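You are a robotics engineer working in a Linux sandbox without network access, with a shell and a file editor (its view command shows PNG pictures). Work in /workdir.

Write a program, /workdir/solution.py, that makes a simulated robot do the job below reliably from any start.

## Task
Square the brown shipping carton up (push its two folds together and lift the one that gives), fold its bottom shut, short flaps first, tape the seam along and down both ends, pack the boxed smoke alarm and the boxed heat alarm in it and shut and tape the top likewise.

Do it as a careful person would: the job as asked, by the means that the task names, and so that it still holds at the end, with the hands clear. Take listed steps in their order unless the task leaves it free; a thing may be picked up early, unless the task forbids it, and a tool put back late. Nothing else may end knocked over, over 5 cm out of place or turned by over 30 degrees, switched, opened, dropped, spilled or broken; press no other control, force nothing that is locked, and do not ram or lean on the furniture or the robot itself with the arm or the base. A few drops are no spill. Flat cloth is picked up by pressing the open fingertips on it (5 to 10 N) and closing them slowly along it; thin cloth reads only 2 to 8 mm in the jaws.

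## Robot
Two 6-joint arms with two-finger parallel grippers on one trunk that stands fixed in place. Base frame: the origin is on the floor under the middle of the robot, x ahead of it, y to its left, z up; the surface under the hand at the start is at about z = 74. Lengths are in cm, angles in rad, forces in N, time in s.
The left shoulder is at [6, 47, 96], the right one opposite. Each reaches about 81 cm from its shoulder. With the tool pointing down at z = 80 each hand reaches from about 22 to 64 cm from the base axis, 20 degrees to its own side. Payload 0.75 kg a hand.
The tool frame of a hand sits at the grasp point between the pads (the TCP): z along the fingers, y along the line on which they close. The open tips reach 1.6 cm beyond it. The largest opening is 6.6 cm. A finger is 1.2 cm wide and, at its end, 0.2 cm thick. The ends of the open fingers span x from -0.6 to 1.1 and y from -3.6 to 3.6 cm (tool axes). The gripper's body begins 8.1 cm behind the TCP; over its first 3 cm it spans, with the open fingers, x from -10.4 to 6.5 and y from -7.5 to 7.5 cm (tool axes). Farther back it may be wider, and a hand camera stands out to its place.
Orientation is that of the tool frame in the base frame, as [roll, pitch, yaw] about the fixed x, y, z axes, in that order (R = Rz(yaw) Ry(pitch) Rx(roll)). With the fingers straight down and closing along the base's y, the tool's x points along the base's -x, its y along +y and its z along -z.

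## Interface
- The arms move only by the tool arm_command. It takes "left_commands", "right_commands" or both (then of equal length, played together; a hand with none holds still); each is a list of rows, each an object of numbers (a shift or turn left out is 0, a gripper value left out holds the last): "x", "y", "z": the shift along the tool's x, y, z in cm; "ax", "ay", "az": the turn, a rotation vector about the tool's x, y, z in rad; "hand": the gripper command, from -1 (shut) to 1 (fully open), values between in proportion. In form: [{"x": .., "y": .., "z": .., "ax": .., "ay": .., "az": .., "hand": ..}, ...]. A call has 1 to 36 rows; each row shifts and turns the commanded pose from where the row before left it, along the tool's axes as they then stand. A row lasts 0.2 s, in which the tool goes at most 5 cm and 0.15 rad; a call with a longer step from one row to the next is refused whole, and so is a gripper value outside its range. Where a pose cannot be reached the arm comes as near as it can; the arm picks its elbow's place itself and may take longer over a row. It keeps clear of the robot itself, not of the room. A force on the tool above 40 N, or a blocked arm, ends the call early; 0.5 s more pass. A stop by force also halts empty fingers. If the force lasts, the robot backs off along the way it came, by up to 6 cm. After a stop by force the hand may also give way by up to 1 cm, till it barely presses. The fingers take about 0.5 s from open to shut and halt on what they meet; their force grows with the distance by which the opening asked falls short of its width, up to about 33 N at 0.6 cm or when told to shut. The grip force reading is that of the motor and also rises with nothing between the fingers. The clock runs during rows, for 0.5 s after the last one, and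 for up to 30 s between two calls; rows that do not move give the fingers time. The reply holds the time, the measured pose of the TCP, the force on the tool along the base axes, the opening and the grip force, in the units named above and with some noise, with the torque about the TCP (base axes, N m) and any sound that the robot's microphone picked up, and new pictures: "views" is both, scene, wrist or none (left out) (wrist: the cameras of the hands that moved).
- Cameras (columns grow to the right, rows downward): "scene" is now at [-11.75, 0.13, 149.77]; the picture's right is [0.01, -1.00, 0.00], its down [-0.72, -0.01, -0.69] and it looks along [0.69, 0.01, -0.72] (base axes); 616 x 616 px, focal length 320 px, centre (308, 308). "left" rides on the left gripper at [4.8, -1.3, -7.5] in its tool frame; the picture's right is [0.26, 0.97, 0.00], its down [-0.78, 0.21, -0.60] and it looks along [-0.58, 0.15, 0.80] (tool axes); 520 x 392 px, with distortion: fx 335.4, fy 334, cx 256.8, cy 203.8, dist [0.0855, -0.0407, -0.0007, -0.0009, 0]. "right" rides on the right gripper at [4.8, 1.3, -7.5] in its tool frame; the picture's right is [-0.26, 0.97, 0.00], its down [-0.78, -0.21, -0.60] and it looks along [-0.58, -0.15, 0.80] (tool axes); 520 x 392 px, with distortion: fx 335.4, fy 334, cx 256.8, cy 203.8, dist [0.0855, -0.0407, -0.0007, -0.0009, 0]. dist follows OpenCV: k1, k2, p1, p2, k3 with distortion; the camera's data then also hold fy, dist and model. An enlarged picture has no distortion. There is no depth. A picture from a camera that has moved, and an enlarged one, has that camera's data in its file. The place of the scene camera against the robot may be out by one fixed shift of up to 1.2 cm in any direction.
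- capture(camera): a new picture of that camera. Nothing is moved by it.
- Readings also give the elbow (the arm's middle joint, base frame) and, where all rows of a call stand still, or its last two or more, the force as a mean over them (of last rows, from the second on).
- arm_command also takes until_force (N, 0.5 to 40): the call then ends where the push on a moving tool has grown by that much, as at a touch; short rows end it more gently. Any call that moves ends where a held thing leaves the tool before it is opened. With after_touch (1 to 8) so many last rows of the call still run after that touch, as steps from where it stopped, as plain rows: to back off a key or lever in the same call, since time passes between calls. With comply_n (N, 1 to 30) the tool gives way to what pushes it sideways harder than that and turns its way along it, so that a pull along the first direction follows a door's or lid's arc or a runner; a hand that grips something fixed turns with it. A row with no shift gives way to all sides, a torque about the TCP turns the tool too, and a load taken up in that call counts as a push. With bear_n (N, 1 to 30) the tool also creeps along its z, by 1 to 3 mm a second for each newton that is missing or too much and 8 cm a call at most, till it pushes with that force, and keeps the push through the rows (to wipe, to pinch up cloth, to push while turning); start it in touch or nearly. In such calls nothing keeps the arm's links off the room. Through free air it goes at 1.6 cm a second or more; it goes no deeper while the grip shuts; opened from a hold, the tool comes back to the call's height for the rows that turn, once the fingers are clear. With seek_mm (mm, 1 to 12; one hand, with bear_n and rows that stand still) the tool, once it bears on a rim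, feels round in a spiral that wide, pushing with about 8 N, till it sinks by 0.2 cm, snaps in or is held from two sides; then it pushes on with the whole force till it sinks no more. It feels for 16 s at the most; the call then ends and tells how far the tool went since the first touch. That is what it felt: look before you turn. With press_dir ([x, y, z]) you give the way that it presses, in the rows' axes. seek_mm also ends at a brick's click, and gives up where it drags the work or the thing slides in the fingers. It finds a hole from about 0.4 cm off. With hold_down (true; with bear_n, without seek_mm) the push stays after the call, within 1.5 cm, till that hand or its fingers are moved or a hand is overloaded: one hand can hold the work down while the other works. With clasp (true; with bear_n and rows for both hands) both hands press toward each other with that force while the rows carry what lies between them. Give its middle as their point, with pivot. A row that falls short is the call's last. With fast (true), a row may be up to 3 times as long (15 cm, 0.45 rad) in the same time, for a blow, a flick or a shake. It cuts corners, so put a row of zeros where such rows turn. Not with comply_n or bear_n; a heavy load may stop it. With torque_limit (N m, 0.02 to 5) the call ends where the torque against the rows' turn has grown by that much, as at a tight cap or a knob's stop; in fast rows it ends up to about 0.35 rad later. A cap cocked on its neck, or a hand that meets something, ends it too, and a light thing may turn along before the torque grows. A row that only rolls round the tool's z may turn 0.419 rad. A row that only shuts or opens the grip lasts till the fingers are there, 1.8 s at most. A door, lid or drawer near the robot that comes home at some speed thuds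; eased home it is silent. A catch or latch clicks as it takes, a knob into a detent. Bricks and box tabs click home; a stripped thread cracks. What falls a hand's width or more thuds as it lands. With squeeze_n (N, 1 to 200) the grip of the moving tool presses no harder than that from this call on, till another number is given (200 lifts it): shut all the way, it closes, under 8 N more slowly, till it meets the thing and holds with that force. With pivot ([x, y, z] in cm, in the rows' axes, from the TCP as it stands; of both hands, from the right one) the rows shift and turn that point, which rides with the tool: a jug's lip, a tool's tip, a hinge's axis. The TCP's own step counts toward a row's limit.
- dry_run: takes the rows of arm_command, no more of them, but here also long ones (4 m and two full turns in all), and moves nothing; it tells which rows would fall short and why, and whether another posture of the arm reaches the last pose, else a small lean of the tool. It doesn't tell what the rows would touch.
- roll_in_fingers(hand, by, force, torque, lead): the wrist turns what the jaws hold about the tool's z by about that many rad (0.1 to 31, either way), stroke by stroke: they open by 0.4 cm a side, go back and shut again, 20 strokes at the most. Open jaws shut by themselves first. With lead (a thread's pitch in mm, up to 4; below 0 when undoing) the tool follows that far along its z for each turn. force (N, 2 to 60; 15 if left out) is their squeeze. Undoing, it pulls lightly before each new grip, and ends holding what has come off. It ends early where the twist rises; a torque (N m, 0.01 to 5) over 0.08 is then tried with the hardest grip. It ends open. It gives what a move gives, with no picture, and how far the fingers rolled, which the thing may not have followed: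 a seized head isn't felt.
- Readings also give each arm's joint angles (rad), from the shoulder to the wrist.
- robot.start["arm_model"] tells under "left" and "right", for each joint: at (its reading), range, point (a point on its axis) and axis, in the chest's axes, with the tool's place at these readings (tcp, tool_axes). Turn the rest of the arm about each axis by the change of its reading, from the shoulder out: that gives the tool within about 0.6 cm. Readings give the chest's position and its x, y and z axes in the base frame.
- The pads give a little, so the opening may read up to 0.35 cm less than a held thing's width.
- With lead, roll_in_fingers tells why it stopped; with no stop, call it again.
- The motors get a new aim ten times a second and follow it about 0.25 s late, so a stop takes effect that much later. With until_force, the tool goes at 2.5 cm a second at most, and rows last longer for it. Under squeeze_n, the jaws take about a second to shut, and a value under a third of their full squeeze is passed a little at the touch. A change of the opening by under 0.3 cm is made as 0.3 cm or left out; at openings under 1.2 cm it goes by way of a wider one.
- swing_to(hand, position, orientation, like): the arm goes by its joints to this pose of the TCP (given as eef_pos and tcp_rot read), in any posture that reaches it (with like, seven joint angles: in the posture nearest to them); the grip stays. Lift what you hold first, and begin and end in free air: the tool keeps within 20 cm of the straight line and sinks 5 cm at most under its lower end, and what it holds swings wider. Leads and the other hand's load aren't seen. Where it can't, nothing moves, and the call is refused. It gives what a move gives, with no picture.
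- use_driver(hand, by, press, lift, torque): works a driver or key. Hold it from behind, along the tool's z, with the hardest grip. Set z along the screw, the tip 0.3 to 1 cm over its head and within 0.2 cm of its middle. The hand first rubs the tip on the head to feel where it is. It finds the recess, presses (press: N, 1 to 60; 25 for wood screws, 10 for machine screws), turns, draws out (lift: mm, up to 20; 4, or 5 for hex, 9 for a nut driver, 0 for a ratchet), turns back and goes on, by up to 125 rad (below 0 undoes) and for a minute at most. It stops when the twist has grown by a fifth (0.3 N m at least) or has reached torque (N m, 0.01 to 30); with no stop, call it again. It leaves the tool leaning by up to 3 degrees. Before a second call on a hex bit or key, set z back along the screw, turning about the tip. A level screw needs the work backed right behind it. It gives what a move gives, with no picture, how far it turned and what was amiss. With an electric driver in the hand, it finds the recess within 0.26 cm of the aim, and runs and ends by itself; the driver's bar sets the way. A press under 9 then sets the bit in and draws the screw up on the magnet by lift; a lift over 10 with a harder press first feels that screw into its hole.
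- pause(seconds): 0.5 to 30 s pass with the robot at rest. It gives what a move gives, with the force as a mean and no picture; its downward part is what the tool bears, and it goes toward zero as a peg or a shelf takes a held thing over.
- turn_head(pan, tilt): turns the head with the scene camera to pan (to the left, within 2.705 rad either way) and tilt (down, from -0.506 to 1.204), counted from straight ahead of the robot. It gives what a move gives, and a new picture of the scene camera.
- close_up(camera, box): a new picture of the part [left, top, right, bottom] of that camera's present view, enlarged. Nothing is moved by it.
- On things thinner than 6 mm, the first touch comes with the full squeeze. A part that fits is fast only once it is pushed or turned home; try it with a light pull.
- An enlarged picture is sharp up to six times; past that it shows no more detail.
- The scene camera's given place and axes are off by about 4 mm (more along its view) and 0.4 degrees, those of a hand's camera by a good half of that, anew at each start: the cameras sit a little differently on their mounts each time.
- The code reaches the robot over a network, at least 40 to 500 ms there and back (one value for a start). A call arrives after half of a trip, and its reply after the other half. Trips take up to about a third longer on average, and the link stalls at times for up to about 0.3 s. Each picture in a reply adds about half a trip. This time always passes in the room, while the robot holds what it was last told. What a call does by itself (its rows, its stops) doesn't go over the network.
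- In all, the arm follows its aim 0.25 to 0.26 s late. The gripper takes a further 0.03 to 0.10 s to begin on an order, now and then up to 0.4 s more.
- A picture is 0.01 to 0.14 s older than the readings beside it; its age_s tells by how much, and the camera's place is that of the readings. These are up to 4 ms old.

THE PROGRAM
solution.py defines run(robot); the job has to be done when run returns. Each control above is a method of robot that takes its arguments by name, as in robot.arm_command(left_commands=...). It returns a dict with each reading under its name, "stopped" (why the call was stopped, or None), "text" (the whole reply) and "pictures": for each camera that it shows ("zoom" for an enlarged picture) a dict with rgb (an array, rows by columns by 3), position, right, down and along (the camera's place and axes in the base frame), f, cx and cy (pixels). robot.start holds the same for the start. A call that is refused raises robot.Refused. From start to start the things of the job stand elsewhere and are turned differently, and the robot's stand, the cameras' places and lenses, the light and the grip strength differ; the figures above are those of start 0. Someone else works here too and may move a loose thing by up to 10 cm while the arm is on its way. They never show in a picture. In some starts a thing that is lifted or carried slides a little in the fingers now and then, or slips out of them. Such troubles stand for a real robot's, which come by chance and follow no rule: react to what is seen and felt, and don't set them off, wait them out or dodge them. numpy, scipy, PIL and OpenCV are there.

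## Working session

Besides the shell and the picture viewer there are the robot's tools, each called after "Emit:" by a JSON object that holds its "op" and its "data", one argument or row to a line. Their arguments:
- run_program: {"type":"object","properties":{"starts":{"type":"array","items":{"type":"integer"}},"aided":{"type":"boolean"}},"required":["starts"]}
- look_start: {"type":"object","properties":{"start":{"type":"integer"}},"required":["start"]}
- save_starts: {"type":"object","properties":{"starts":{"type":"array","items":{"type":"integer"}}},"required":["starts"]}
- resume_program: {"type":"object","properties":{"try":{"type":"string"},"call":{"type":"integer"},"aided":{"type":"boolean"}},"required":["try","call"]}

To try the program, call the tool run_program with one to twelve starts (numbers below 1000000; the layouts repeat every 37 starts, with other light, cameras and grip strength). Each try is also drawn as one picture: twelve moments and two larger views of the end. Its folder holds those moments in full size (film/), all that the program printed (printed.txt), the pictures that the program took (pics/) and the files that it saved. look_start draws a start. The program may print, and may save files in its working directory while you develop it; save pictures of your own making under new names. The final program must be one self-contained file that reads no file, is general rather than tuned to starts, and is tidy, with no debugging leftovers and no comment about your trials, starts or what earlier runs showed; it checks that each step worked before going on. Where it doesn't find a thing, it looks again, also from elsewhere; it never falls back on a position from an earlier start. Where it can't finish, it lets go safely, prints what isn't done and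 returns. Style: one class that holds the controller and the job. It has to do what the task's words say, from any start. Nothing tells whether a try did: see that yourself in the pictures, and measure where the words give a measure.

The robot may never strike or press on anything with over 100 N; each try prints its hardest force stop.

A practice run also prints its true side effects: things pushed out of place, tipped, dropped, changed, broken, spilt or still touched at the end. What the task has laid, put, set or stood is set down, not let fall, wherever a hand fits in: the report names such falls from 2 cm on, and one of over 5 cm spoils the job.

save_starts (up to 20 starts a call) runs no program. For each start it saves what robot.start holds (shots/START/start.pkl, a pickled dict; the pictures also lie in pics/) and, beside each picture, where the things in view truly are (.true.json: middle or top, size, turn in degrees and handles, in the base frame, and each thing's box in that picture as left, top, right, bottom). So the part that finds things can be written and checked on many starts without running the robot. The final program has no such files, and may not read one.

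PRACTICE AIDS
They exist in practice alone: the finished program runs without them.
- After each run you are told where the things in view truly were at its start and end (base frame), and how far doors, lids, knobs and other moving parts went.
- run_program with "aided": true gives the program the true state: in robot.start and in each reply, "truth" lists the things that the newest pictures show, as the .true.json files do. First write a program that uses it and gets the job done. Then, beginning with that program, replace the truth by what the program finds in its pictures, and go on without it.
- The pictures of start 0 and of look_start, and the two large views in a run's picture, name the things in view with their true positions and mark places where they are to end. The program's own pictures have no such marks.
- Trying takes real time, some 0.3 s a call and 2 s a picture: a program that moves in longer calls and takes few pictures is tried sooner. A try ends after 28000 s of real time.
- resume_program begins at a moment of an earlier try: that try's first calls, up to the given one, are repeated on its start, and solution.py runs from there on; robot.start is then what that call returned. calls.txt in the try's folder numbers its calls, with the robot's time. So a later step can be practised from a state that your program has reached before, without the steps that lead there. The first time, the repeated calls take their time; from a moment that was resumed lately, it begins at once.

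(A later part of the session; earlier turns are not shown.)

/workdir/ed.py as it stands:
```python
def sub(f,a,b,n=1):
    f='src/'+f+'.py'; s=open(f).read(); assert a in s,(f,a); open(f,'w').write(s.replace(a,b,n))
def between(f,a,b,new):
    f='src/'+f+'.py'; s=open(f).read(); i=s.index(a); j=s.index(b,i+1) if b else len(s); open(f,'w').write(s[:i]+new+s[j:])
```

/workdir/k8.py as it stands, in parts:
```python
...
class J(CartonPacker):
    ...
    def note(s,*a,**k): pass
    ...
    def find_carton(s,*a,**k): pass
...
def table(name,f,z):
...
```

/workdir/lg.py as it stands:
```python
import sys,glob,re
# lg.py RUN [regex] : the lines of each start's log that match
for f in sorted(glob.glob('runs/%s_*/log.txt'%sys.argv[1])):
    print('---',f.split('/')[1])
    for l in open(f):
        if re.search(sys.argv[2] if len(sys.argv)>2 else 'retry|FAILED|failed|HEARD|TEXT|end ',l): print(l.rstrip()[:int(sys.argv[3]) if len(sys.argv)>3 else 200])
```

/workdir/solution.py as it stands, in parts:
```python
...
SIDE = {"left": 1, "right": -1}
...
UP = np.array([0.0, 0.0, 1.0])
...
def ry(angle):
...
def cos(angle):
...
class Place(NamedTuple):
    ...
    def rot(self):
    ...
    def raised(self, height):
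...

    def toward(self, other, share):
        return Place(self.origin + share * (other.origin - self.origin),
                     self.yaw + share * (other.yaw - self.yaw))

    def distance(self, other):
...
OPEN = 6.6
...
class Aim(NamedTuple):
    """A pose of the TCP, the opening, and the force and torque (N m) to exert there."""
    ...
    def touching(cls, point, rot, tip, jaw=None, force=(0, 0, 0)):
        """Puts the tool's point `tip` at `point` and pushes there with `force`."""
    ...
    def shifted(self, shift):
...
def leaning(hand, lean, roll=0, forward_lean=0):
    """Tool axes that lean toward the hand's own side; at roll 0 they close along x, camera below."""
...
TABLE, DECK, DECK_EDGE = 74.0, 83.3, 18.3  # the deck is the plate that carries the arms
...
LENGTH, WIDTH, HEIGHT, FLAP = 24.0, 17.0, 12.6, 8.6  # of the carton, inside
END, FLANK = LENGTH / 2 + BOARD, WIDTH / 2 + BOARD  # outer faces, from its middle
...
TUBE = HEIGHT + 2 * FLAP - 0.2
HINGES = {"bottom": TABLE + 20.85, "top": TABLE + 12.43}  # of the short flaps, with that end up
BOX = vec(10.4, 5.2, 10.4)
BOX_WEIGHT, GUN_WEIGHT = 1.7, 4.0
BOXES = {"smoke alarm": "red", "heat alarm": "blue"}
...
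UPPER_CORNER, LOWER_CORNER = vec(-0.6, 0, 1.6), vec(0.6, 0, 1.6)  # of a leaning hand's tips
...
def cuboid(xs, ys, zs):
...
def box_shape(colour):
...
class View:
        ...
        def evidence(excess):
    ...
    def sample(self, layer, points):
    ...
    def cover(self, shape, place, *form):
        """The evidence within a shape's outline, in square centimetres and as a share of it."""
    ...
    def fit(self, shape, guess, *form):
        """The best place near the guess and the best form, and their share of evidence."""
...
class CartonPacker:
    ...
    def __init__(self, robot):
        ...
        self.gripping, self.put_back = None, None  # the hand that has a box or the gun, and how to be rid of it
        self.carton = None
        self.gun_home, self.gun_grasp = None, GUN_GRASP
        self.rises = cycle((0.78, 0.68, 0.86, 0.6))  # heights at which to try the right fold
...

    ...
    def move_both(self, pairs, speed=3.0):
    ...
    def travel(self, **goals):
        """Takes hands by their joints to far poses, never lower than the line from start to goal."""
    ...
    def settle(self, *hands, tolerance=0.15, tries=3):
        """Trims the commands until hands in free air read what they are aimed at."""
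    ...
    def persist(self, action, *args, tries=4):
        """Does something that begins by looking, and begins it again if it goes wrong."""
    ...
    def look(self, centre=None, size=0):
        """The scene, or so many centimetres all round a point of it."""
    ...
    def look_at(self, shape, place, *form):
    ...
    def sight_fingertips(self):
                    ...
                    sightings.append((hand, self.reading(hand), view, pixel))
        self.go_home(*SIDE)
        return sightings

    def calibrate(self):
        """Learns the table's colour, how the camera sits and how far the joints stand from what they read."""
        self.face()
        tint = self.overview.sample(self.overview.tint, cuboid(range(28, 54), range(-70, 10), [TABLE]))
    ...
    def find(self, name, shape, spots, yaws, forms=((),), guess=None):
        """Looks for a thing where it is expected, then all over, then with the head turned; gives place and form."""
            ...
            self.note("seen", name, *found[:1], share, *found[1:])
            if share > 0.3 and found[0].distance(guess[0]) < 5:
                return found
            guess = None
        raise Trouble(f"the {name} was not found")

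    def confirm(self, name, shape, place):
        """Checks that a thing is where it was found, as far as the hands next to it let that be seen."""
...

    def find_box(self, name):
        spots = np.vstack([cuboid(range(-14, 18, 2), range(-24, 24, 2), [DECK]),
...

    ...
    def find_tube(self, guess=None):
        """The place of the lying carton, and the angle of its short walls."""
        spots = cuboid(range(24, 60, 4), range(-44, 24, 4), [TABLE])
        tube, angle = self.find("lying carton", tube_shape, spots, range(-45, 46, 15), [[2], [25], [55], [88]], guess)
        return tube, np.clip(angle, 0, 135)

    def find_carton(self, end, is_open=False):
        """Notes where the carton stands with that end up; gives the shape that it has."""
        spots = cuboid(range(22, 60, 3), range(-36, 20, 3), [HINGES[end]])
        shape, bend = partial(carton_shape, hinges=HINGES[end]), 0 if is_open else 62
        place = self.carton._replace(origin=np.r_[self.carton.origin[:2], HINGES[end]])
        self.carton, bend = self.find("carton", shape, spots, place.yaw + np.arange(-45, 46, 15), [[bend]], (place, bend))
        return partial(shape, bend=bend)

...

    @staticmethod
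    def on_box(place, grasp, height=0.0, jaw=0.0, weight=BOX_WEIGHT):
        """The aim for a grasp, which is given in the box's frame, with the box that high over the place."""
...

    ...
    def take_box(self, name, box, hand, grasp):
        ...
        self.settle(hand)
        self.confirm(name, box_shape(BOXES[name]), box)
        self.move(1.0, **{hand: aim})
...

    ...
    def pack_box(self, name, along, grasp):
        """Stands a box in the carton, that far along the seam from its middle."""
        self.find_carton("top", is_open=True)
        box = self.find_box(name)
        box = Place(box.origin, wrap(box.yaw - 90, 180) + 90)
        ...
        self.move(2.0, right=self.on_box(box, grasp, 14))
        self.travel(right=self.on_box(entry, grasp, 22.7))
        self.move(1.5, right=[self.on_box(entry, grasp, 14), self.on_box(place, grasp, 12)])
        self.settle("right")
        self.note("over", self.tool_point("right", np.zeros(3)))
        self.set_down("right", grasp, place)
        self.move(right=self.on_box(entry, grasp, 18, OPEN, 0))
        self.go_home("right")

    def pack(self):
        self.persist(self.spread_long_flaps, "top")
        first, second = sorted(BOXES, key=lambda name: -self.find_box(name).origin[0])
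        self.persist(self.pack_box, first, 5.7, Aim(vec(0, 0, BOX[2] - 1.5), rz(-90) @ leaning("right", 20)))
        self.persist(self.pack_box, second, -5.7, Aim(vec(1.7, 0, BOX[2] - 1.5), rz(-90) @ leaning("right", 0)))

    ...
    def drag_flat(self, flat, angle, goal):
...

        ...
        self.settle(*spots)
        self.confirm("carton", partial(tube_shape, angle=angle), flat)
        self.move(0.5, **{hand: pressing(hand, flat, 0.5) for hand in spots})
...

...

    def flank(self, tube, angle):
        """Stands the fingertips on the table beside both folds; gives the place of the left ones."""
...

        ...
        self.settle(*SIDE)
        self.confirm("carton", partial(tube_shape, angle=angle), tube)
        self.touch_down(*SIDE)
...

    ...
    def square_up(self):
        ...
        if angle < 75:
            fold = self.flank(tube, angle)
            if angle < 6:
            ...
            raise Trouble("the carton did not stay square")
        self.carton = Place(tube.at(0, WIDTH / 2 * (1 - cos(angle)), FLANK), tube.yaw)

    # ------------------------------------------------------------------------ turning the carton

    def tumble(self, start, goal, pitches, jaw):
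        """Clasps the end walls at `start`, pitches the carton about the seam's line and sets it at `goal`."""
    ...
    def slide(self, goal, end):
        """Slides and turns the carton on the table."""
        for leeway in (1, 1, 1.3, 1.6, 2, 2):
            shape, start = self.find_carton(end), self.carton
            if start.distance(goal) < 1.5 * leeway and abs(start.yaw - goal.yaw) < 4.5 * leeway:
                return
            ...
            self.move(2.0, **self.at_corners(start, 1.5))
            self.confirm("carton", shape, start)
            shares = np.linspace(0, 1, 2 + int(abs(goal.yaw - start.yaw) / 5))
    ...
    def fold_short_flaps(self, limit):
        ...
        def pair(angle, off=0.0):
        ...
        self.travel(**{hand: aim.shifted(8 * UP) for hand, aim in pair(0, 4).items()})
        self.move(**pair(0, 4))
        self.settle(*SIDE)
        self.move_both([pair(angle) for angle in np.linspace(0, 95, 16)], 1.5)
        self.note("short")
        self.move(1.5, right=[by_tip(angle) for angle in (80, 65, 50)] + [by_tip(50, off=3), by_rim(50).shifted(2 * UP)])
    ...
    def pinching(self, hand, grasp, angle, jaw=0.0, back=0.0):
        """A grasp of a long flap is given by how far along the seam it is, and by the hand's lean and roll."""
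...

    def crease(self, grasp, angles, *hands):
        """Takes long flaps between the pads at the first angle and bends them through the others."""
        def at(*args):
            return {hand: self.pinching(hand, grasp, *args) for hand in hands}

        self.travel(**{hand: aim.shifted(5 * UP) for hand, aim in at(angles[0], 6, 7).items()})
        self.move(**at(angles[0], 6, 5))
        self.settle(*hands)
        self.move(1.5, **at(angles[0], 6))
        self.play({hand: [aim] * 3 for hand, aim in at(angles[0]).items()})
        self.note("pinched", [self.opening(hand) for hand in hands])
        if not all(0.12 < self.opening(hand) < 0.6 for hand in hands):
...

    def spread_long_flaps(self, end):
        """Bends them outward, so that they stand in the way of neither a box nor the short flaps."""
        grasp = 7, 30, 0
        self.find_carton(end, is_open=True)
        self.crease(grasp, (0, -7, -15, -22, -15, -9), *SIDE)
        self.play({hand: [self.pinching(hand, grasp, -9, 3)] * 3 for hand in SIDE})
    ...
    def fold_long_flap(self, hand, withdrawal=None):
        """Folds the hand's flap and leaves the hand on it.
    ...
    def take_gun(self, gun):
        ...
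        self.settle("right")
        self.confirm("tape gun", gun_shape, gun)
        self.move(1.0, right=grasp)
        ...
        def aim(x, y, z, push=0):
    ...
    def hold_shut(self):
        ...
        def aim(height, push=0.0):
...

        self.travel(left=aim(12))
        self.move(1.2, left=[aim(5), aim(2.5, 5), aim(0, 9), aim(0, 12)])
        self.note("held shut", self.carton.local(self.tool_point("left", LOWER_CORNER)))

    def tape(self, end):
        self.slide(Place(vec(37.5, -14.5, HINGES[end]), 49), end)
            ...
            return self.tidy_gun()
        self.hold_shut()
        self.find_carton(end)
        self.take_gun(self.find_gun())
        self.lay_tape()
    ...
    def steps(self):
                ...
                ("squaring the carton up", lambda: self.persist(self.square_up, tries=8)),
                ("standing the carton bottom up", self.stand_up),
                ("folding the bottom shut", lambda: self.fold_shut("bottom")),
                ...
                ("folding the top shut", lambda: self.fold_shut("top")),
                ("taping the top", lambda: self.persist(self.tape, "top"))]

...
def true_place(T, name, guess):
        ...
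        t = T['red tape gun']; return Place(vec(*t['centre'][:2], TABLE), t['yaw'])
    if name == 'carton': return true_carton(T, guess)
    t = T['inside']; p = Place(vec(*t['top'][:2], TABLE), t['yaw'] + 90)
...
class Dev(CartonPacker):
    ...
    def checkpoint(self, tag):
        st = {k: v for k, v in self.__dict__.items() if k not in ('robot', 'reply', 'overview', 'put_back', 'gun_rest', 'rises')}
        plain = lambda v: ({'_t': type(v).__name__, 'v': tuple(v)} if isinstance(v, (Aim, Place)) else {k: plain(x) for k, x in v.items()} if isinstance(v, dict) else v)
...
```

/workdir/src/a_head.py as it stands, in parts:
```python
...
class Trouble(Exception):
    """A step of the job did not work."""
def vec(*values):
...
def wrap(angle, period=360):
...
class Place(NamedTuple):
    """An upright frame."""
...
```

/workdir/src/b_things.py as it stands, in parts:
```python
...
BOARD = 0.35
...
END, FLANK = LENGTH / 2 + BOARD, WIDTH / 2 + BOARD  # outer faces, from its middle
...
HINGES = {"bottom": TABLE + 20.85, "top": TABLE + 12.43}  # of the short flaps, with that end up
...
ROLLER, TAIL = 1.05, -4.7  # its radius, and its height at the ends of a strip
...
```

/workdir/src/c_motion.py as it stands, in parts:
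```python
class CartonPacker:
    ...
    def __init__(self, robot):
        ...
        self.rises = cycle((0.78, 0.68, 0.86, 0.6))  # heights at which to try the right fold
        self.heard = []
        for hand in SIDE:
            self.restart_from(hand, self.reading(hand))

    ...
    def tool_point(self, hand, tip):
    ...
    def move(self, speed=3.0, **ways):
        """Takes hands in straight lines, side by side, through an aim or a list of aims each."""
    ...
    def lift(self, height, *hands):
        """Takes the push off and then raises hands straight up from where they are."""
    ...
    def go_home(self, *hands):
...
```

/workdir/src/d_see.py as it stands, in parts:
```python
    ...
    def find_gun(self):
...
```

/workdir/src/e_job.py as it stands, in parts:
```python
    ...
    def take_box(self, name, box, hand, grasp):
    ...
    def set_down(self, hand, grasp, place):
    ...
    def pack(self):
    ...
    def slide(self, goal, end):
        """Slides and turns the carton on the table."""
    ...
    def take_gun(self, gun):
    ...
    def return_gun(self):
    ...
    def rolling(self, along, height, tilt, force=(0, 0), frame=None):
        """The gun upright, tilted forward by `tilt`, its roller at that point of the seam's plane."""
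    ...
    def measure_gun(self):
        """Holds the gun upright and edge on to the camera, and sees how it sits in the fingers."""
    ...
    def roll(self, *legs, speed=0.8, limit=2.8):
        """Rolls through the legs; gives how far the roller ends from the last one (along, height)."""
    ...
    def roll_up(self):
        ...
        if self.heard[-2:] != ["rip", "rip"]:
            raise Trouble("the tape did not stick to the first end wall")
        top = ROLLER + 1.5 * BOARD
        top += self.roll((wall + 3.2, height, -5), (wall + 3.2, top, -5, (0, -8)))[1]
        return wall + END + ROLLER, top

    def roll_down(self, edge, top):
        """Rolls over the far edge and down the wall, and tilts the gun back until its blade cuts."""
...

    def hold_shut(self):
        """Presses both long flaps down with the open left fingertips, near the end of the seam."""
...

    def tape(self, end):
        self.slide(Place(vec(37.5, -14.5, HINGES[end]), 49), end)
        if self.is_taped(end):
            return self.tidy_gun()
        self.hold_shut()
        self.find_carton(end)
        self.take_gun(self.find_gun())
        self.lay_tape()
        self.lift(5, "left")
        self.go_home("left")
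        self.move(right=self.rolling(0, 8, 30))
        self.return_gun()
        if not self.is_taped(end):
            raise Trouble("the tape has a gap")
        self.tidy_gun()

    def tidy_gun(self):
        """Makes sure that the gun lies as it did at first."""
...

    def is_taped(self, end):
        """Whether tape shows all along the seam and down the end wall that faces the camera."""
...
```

```bash
cd /workdir && cat > /tmp/e.py <<'EOF'
import sys; sys.path.insert(0,'/workdir')
from ed import *
# taping
between('e_job','    def roll_down(','    def hold_shut(','''    def roll_over(self, edge, top):
        """Rolls on until the roller drops over the far edge; gives its place on the wall below."""
        for beyond in (-1.5, *np.arange(-0.7, 3, 0.5)):
            ahead, above = self.roll((edge + beyond, top, np.interp(beyond, [-1.5, -0.7], [50, 56]), (0, -8)), limit=4.5)
            if above < -1.1:
                self.note("far edge")
                return edge + beyond + ahead - 0.75
        raise Trouble("the roller did not get to the end of the seam")

    def roll_down(self, wall, top):
        """Rolls down the far wall, and tilts the gun back until its blade cuts."""
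        press, low = (-8, 0), top - ROLLER - 1.5 * BOARD + TAIL
        wall += self.roll((wall, top - 1.6, 62, (-4, -3)), (wall, top - 2.5, 65, press))[0]
        if "snap" in self.heard:
            raise Trouble("the tape broke")
        self.heard.clear()
        miss = self.roll((wall, low, 65, press))
        if "rip" not in self.heard:
            raise Trouble("the tape did not stick to the far end wall")
        wall, low = vec(wall, low) + miss * vec(1, -1)
        self.heard.clear()
        for tilt in (56, *range(48, 20, -4)):
            self.roll((wall, low, tilt, (-5, 0)), limit=4)
            if "snap" in self.heard:
                break
        self.roll((wall + 1, low, tilt), (wall + 3, low, tilt), (wall + 3, 6, 30), speed=1.5)

    def lay_tape(self):
        self.measure_gun()
        middle, top = self.roll_up()
        top += self.roll((middle - 3, top, -5, (1, -8)))[1]
        self.note("on top")
        self.hold_from_side()
        top += self.roll((middle + 5, top, 17, (1, -8)), (middle + 9, top, 35, (1, -8)))[1]
        self.roll_down(self.roll_over(middle + END, top), top)

''')
sub('e_job','''            raise Trouble("the tape did not stick to the first end wall")
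''','''            raise Trouble("the tape did not stick to the first end wall")
        self.heard.clear()
''')
between('e_job','    def tape(self, end):','    def tidy_gun(','''    def tape(self, end):
        if end not in self.taped:
            self.slide(Place(vec(37.5, -14.5, HINGES[end]), 49), end)
            self.hold_shut(self.find_carton(end))
            self.take_gun(self.find_gun())
            self.lay_tape()
            self.taped.add(end)
            self.lift(5, "left")
            self.go_home("left")
            self.move(right=self.rolling(0, 8, 30))
            self.return_gun()
        if not self.shows_tape(end):
            self.taped.remove(end)
            raise Trouble("the tape has a gap")
        self.tidy_gun()

''')
sub('e_job','def is_taped(','def shows_tape(')
sub('b_vision','''        self.heard = []
''','''        self.heard = []
        self.taped = set()  # the ends that have had a whole strip
''') if "self.heard = []" in open('src/b_vision.py').read() else sub('c_motion','''        self.heard = []
''','''        self.heard = []
        self.taped = set()  # the ends that have had a whole strip
''')
EOF
python3 /tmp/e.py; grep -n "hold_shut" -A3 src/e_job.py | head -30
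```

```text
556:    def hold_shut(self):
557-        """Presses both long flaps down with the open left fingertips, near the end of the seam."""
558-        def aim(height, push=0.0):
559-            return Aim.touching(self.carton.at(0, 7.5, 0.6 + height), self.carton.rot @ leaning("left", 35),
--
569:            self.hold_shut(self.find_carton(end))
570-            self.take_gun(self.find_gun())
571-            self.lay_tape()
572-            self.taped.add(end)
```

```bash
cd /workdir && cat > /tmp/e.py <<'EOF'
import sys; sys.path.insert(0,'/workdir')
from ed import *
sub('c_motion','''        self.carton = None
''','''        self.seen = {}  # the shape and place of each thing when it was last found
        self.carton = None
''')
sub('d_see','''            if share > 0.3 and found[0].distance(guess[0]) < 5:
                return found
''','''            if share > 0.3 and found[0].distance(guess[0]) < 5:
                self.seen[name] = (lambda eye: shape(eye, *found[1:])), found[0]
                return found
''')
between('d_see','    def confirm(','    def find_box(','''    def confirm(self, name):
        """Checks that a thing is where it was found, as far as the hands next to it let that be seen."""
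        shape, place = self.seen[name]
        view = self.look_at(shape, place)
        best = view.fit(shape, place)[0]
        (area, share), (best_area, _) = view.cover(shape, place), view.cover(shape, best)
        self.note("still", place, best, area, best_area, share)
        leeway = 1.2 if name == "carton" else 0.5
        if share < 0.05 or best_area > min(1.1 * area + 2, area + 25) and best.distance(place) > leeway:
            raise Trouble(f"the {name} has been moved")

''')
sub('d_see','self.find("lying carton", tube_shape','self.find("carton", tube_shape')
sub('d_see','''"""Notes where the carton stands with that end up; gives the shape that it has."""''','''"""Notes where the carton stands with that end up; gives how far its upper long flaps are bent in."""''')
sub('d_see','''        return partial(shape, bend=bend)''','''        return bend''')
sub('e_job','self.confirm(name, box_shape(BOXES[name]), box)','self.confirm(name)')
sub('e_job','self.confirm("carton", partial(tube_shape, angle=angle), flat)','self.confirm("carton")')
sub('e_job','self.confirm("carton", partial(tube_shape, angle=angle), tube)','self.confirm("carton")')
sub('e_job','def flank(self, tube, angle):','def flank(self, tube):')
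sub('e_job','self.flank(tube, angle)','self.flank(tube)')
sub('e_job','self.confirm("tape gun", gun_shape, gun)','self.confirm("tape gun")')
sub('e_job','''            shape, start = self.find_carton(end), self.carton
''','''            self.find_carton(end)
            start = self.carton
''')
sub('e_job','self.confirm("carton", shape, start)','self.confirm("carton")')
sub('e_job','''            self.hold_shut(self.find_carton(end))
''','''            self.hold_shut()
            self.find_carton(end)
''')
sub('e_job','''        self.travel(left=aim(12))
        self.move(1.2, left=[aim(5), aim(2.5, 5), aim(0, 9), aim(0, 12)])
''','''        self.travel(left=aim(12))
        self.move(left=aim(7.5))
        self.confirm("carton")
        self.move(1.2, left=[aim(5), aim(2.5, 5), aim(0, 9), aim(0, 12)])
''')
sub('e_job','''        self.carton = Place(tube.at(0, WIDTH / 2 * (1 - cos(angle)), FLANK), tube.yaw)

''','''
''')
between('e_job','    def tumble(','    @staticmethod\n    def at_corners','''    def tumble(self, start, first, end):
        """Clasps the end walls at `start` and stands the carton at the work place with that end up.

        On the way the hands, and with them the carton, pitch about the seam's line from the angle `first`.
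        """
        def clasp(place, pitch, gap=0.0, push=0.0):
            return {hand: Aim.touching(place.at(0, side * (END + gap), 0), place.rot @ ry(pitch) @ leaning(hand, 75, 180),
                                       UPPER_CORNER, jaw, place.rot @ vec(0, -side * push, 0.04 * push))
                    for hand, side in SIDE.items()}

        height, last, jaw = CLASPS[end]
        goal, aloft = WORK.level(height), WORK.level(TABLE + 19.5 if first != last else height + 3)
        self.travel(**clasp(start.raised(16), first, 5))
        self.move(2.0, **clasp(start, first, 3))
        self.settle(*SIDE)
        self.confirm("carton")
        self.move_both([clasp(start, first), clasp(start, first, 0, 12), clasp(start.raised(3), first, 0, 12)], 1.0)
        self.move_both([clasp(aloft, pitch, 0, 12) for pitch in np.linspace(first, last, 1 + abs(last - first) // 5)], 1.5)
        self.note("aloft")
        self.move_both([clasp(goal.raised(1), last, 0, 12), clasp(goal.raised(-0.3), last, 0, 12)], 1.0)
        self.move_both([clasp(goal, last), clasp(goal, last, 3)], 1.0)
        self.move(**clasp(goal.raised(16), last, 6))
        self.go_home(*SIDE)
        self.carton = WORK

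    def stand_up(self):
        """Stands the lying tube on end, its bottom flaps up."""
        tube, angle = self.find_tube()
        self.tumble(Place(tube.at(0, WIDTH / 2 * (1 - cos(angle)), FLANK), tube.yaw), -90, "bottom")

    def turn_over(self):
        self.slide(WORK, "bottom")
        self.tumble(self.carton.raised(-8.7), 90, "top")

    def centre(self, end):
        """Sees to it that the open carton stands at the work place."""
        height, pitch, _ = CLASPS[end]
        for _ in range(3):
            self.find_carton(end, is_open=True)
            if self.carton.distance(WORK) < 3 and abs(self.carton.yaw) < 9:
                return
            self.tumble(self.carton.level(height), pitch, end)
        raise Trouble("the carton could not be put in place")

''')
sub('e_job','''        """Slides and turns the carton on the table."""
''','''        """Slides and turns the carton on the table."""
        goal = goal.level(HINGES[end])
''')
sub('e_job','self.slide(Place(vec(37.5, -14.5, HINGES[end]), 49), end)','self.slide(TAPING, end)')
sub('a_head','''    def toward(self, other, share):
        return Place(''','''    def level(self, z):
        return self.raised(z - self.origin[2])

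    def toward(self, other, share):
        return Place(''')
sub('d_see','place = self.carton._replace(origin=np.r_[self.carton.origin[:2], HINGES[end]])','place = self.carton.level(HINGES[end])')
sub('b_things','''BOX = vec(''','''CLASPS = {"bottom": (TABLE + TUBE / 2, 0, OPEN), "top": (TABLE + 9.3, -90, 4.4)}  # z, pitch and opening of the hands
WORK, TAPING = Place(vec(37.5, -5, TABLE), 0), Place(vec(37.5, -14.5, TABLE), 49)  # where both arms get at it
BOX = vec(''')
sub('e_job','''        self.move(**pair(0, 4))
        self.settle(*SIDE)
''','''        self.move(**pair(0, 4))
        self.settle(*SIDE)
        self.confirm("carton")
''')
sub('e_job','''    def crease(self, grasp, angles, *hands):
        """Takes long flaps between the pads at the first angle and bends them through the others."""
        def at(*args):
            return {hand: self.pinching(hand, grasp, *args) for hand in hands}

        self.travel(**{hand: aim.shifted(5 * UP) for hand, aim in at(angles[0], 6, 7).items()})
        self.move(**at(angles[0], 6, 5))
        self.settle(*hands)
''','''    def crease(self, grasp, angles, *hands):
        """Takes long flaps between the pads at the first angle and bends them through the others."""
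        def at(*args):
            return {hand: self.pinching(hand, grasp, *args) for hand in hands}

        self.travel(**{hand: aim.shifted(5 * UP) for hand, aim in at(angles[0], 6, 7).items()})
        self.move(**at(angles[0], 6, 5))
        self.settle(*hands)
        if len(hands) == 2:
            self.confirm("carton")
''')
sub('e_job','''        self.find_carton(end, is_open=True)
        self.crease(grasp, (0, -7''','''        self.centre("top")
        self.crease(grasp, (0, -7''')
sub('e_job','def spread_long_flaps(self, end):','def spread_long_flaps(self):')
sub('e_job','self.persist(self.spread_long_flaps, "top")','self.persist(self.spread_long_flaps)')
sub('e_job','''        self.find_carton(end, is_open=True)
        self.fold_long_flap("left",''','''        self.centre(end)
        self.fold_long_flap("left",''')
sub('e_job','''        self.go_home(*SIDE)
        self.note("folded")
''','''        self.go_home(*SIDE)
        bend = self.find_carton(end)
        self.note("folded", bend)
        if bend < 30:
            raise Trouble("the flaps did not stay folded")
''')
sub('e_job','''        self.find_carton("top", is_open=True)
        box = self.find_box(name)''','''        self.centre("top")
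        box = self.find_box(name)''')
sub('e_job','''        self.travel(right=self.on_box(entry, grasp, 22.7))
''','''        self.travel(right=self.on_box(entry, grasp, 22.7))
        self.confirm("carton")
''')
sub('e_job','''        self.move(right=self.on_box(entry, grasp, 18, OPEN, 0))
        self.go_home("right")
''','''        self.move(right=self.on_box(entry, grasp, 18, OPEN, 0))
        self.go_home("right")
        view = self.look(place.at(0, 0, BOX[2]), 12)
        lid = place.origin + cuboid(range(-4, 5), np.linspace(-2, 2, 9), [BOX[2]]) @ place.rot.T
        self.note("packed", np.mean(view.sample(view.evidence[BOXES[name]], lid) > 0))
        if np.mean(view.sample(view.evidence[BOXES[name]], lid) > 0) < 0.15:
            raise Trouble(f"the {name} is not seen in the carton")
''')
between('e_job','                ("standing the carton bottom up"','                ("taping the top"','''                ("standing the carton bottom up", lambda: self.persist(self.stand_up)),
                ("folding the bottom shut", lambda: self.persist(self.fold_shut, "bottom")),
                ("taping the bottom", lambda: self.persist(self.tape, "bottom", tries=5)),
                ("turning the carton over", lambda: self.persist(self.turn_over)),
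                ("packing the alarms", self.pack),
                ("folding the top shut", lambda: self.persist(self.fold_shut, "top")),
''')
sub('e_job','self.persist(self.tape, "top"))','self.persist(self.tape, "top", tries=5))')
sub('z_dev',"'gun_rest', 'rises')","'gun_rest', 'rises', 'seen')")
sub('z_dev',"if name == 'carton': return","if name == 'carton' and guess.origin[2] > 75: return")
EOF
python3 /tmp/e.py; python3 lg.py 102 "seen carton" 200 | grep -o "ERR.*\|) [0-9.]* -\?[0-9.]* " | grep -v ERR | awk '{printf "%d ", $3}'; python3 build.py notes=x && python3 -c "
import ast;ast.parse(open('/workdir/solution.py').read())"
```

```text
6 71 34 33 32 34 33 82 87 3 1 0 1 1 78 62 63 91 61 63 89 87 91 90 92 3 70 30 30 33 30 31 80 87 2 -1 0 -2 73 64 65 88 88 91 94 87 8 78 59 59 73 67 74 88 84 4 3 7 3 82 68 71 93 104 5 74 53 53 54 60 55 84 86 4 2 3 1 81 61 61 90 93 3 64 55 54 63 67 65 82 91 1 -3 -3 -3 77 51 27 88 89 -6 63 56 56 84 88 97 87 83 3 1 2 1 75 26 28 26 27 1 79 56 55 67 60 50 83 93 4 1 1 1 82 63 64 88 92 
```

```bash
cd /workdir && cat > /tmp/e.py <<'EOF'
import sys; sys.path.insert(0,'/workdir')
from ed import *
between('e_job','    def pack_box(','    def pack(self)','''    def is_packed(self, name):
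        """Whether the colour of a box's top shows inside the open carton."""
        self.centre("top")
        tops = self.carton.level(TABLE + 2 * BOARD + BOX[2])
        view = self.look(tops.origin, 18)
        spots = tops.origin + cuboid(range(-8, 9), range(-11, 12), [0]) @ tops.rot.T
        self.note("packed", name, np.sum(view.sample(view.evidence[BOXES[name]], spots) > 0.5))
        return np.sum(view.sample(view.evidence[BOXES[name]], spots) > 0.5) > 8

    def pack_box(self, name, along, grasp):
        """Stands a box in the carton, that far along the seam from its middle."""
        if self.is_packed(name):
            return
        box = self.find_box(name)
        box = Place(box.origin, wrap(box.yaw - 90, 180) + 90)
        entry, place = (Place(self.carton.at(0, y, 0), self.carton.yaw + 90).level(TABLE + 2 * BOARD)
                        for y in (min(0.7 * along, 0), along))
        self.take_box(name, box, "right", grasp)
        self.move(2.0, right=self.on_box(box, grasp, 14))
        self.travel(right=self.on_box(entry, grasp, 22.7))
        self.confirm("carton")
        self.move(1.5, right=[self.on_box(entry, grasp, 14), self.on_box(place, grasp, 12)])
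        self.settle("right")
        self.note("over", self.tool_point("right", np.zeros(3)))
        self.set_down("right", grasp, place)
        self.move(right=self.on_box(entry, grasp, 18, OPEN, 0))
        self.go_home("right")
        if not self.is_packed(name):
            raise Trouble(f"the {name} is not in the carton")

''')
EOF
python3 /tmp/e.py; python3 build.py notes=x
```

```text
(no output)
```

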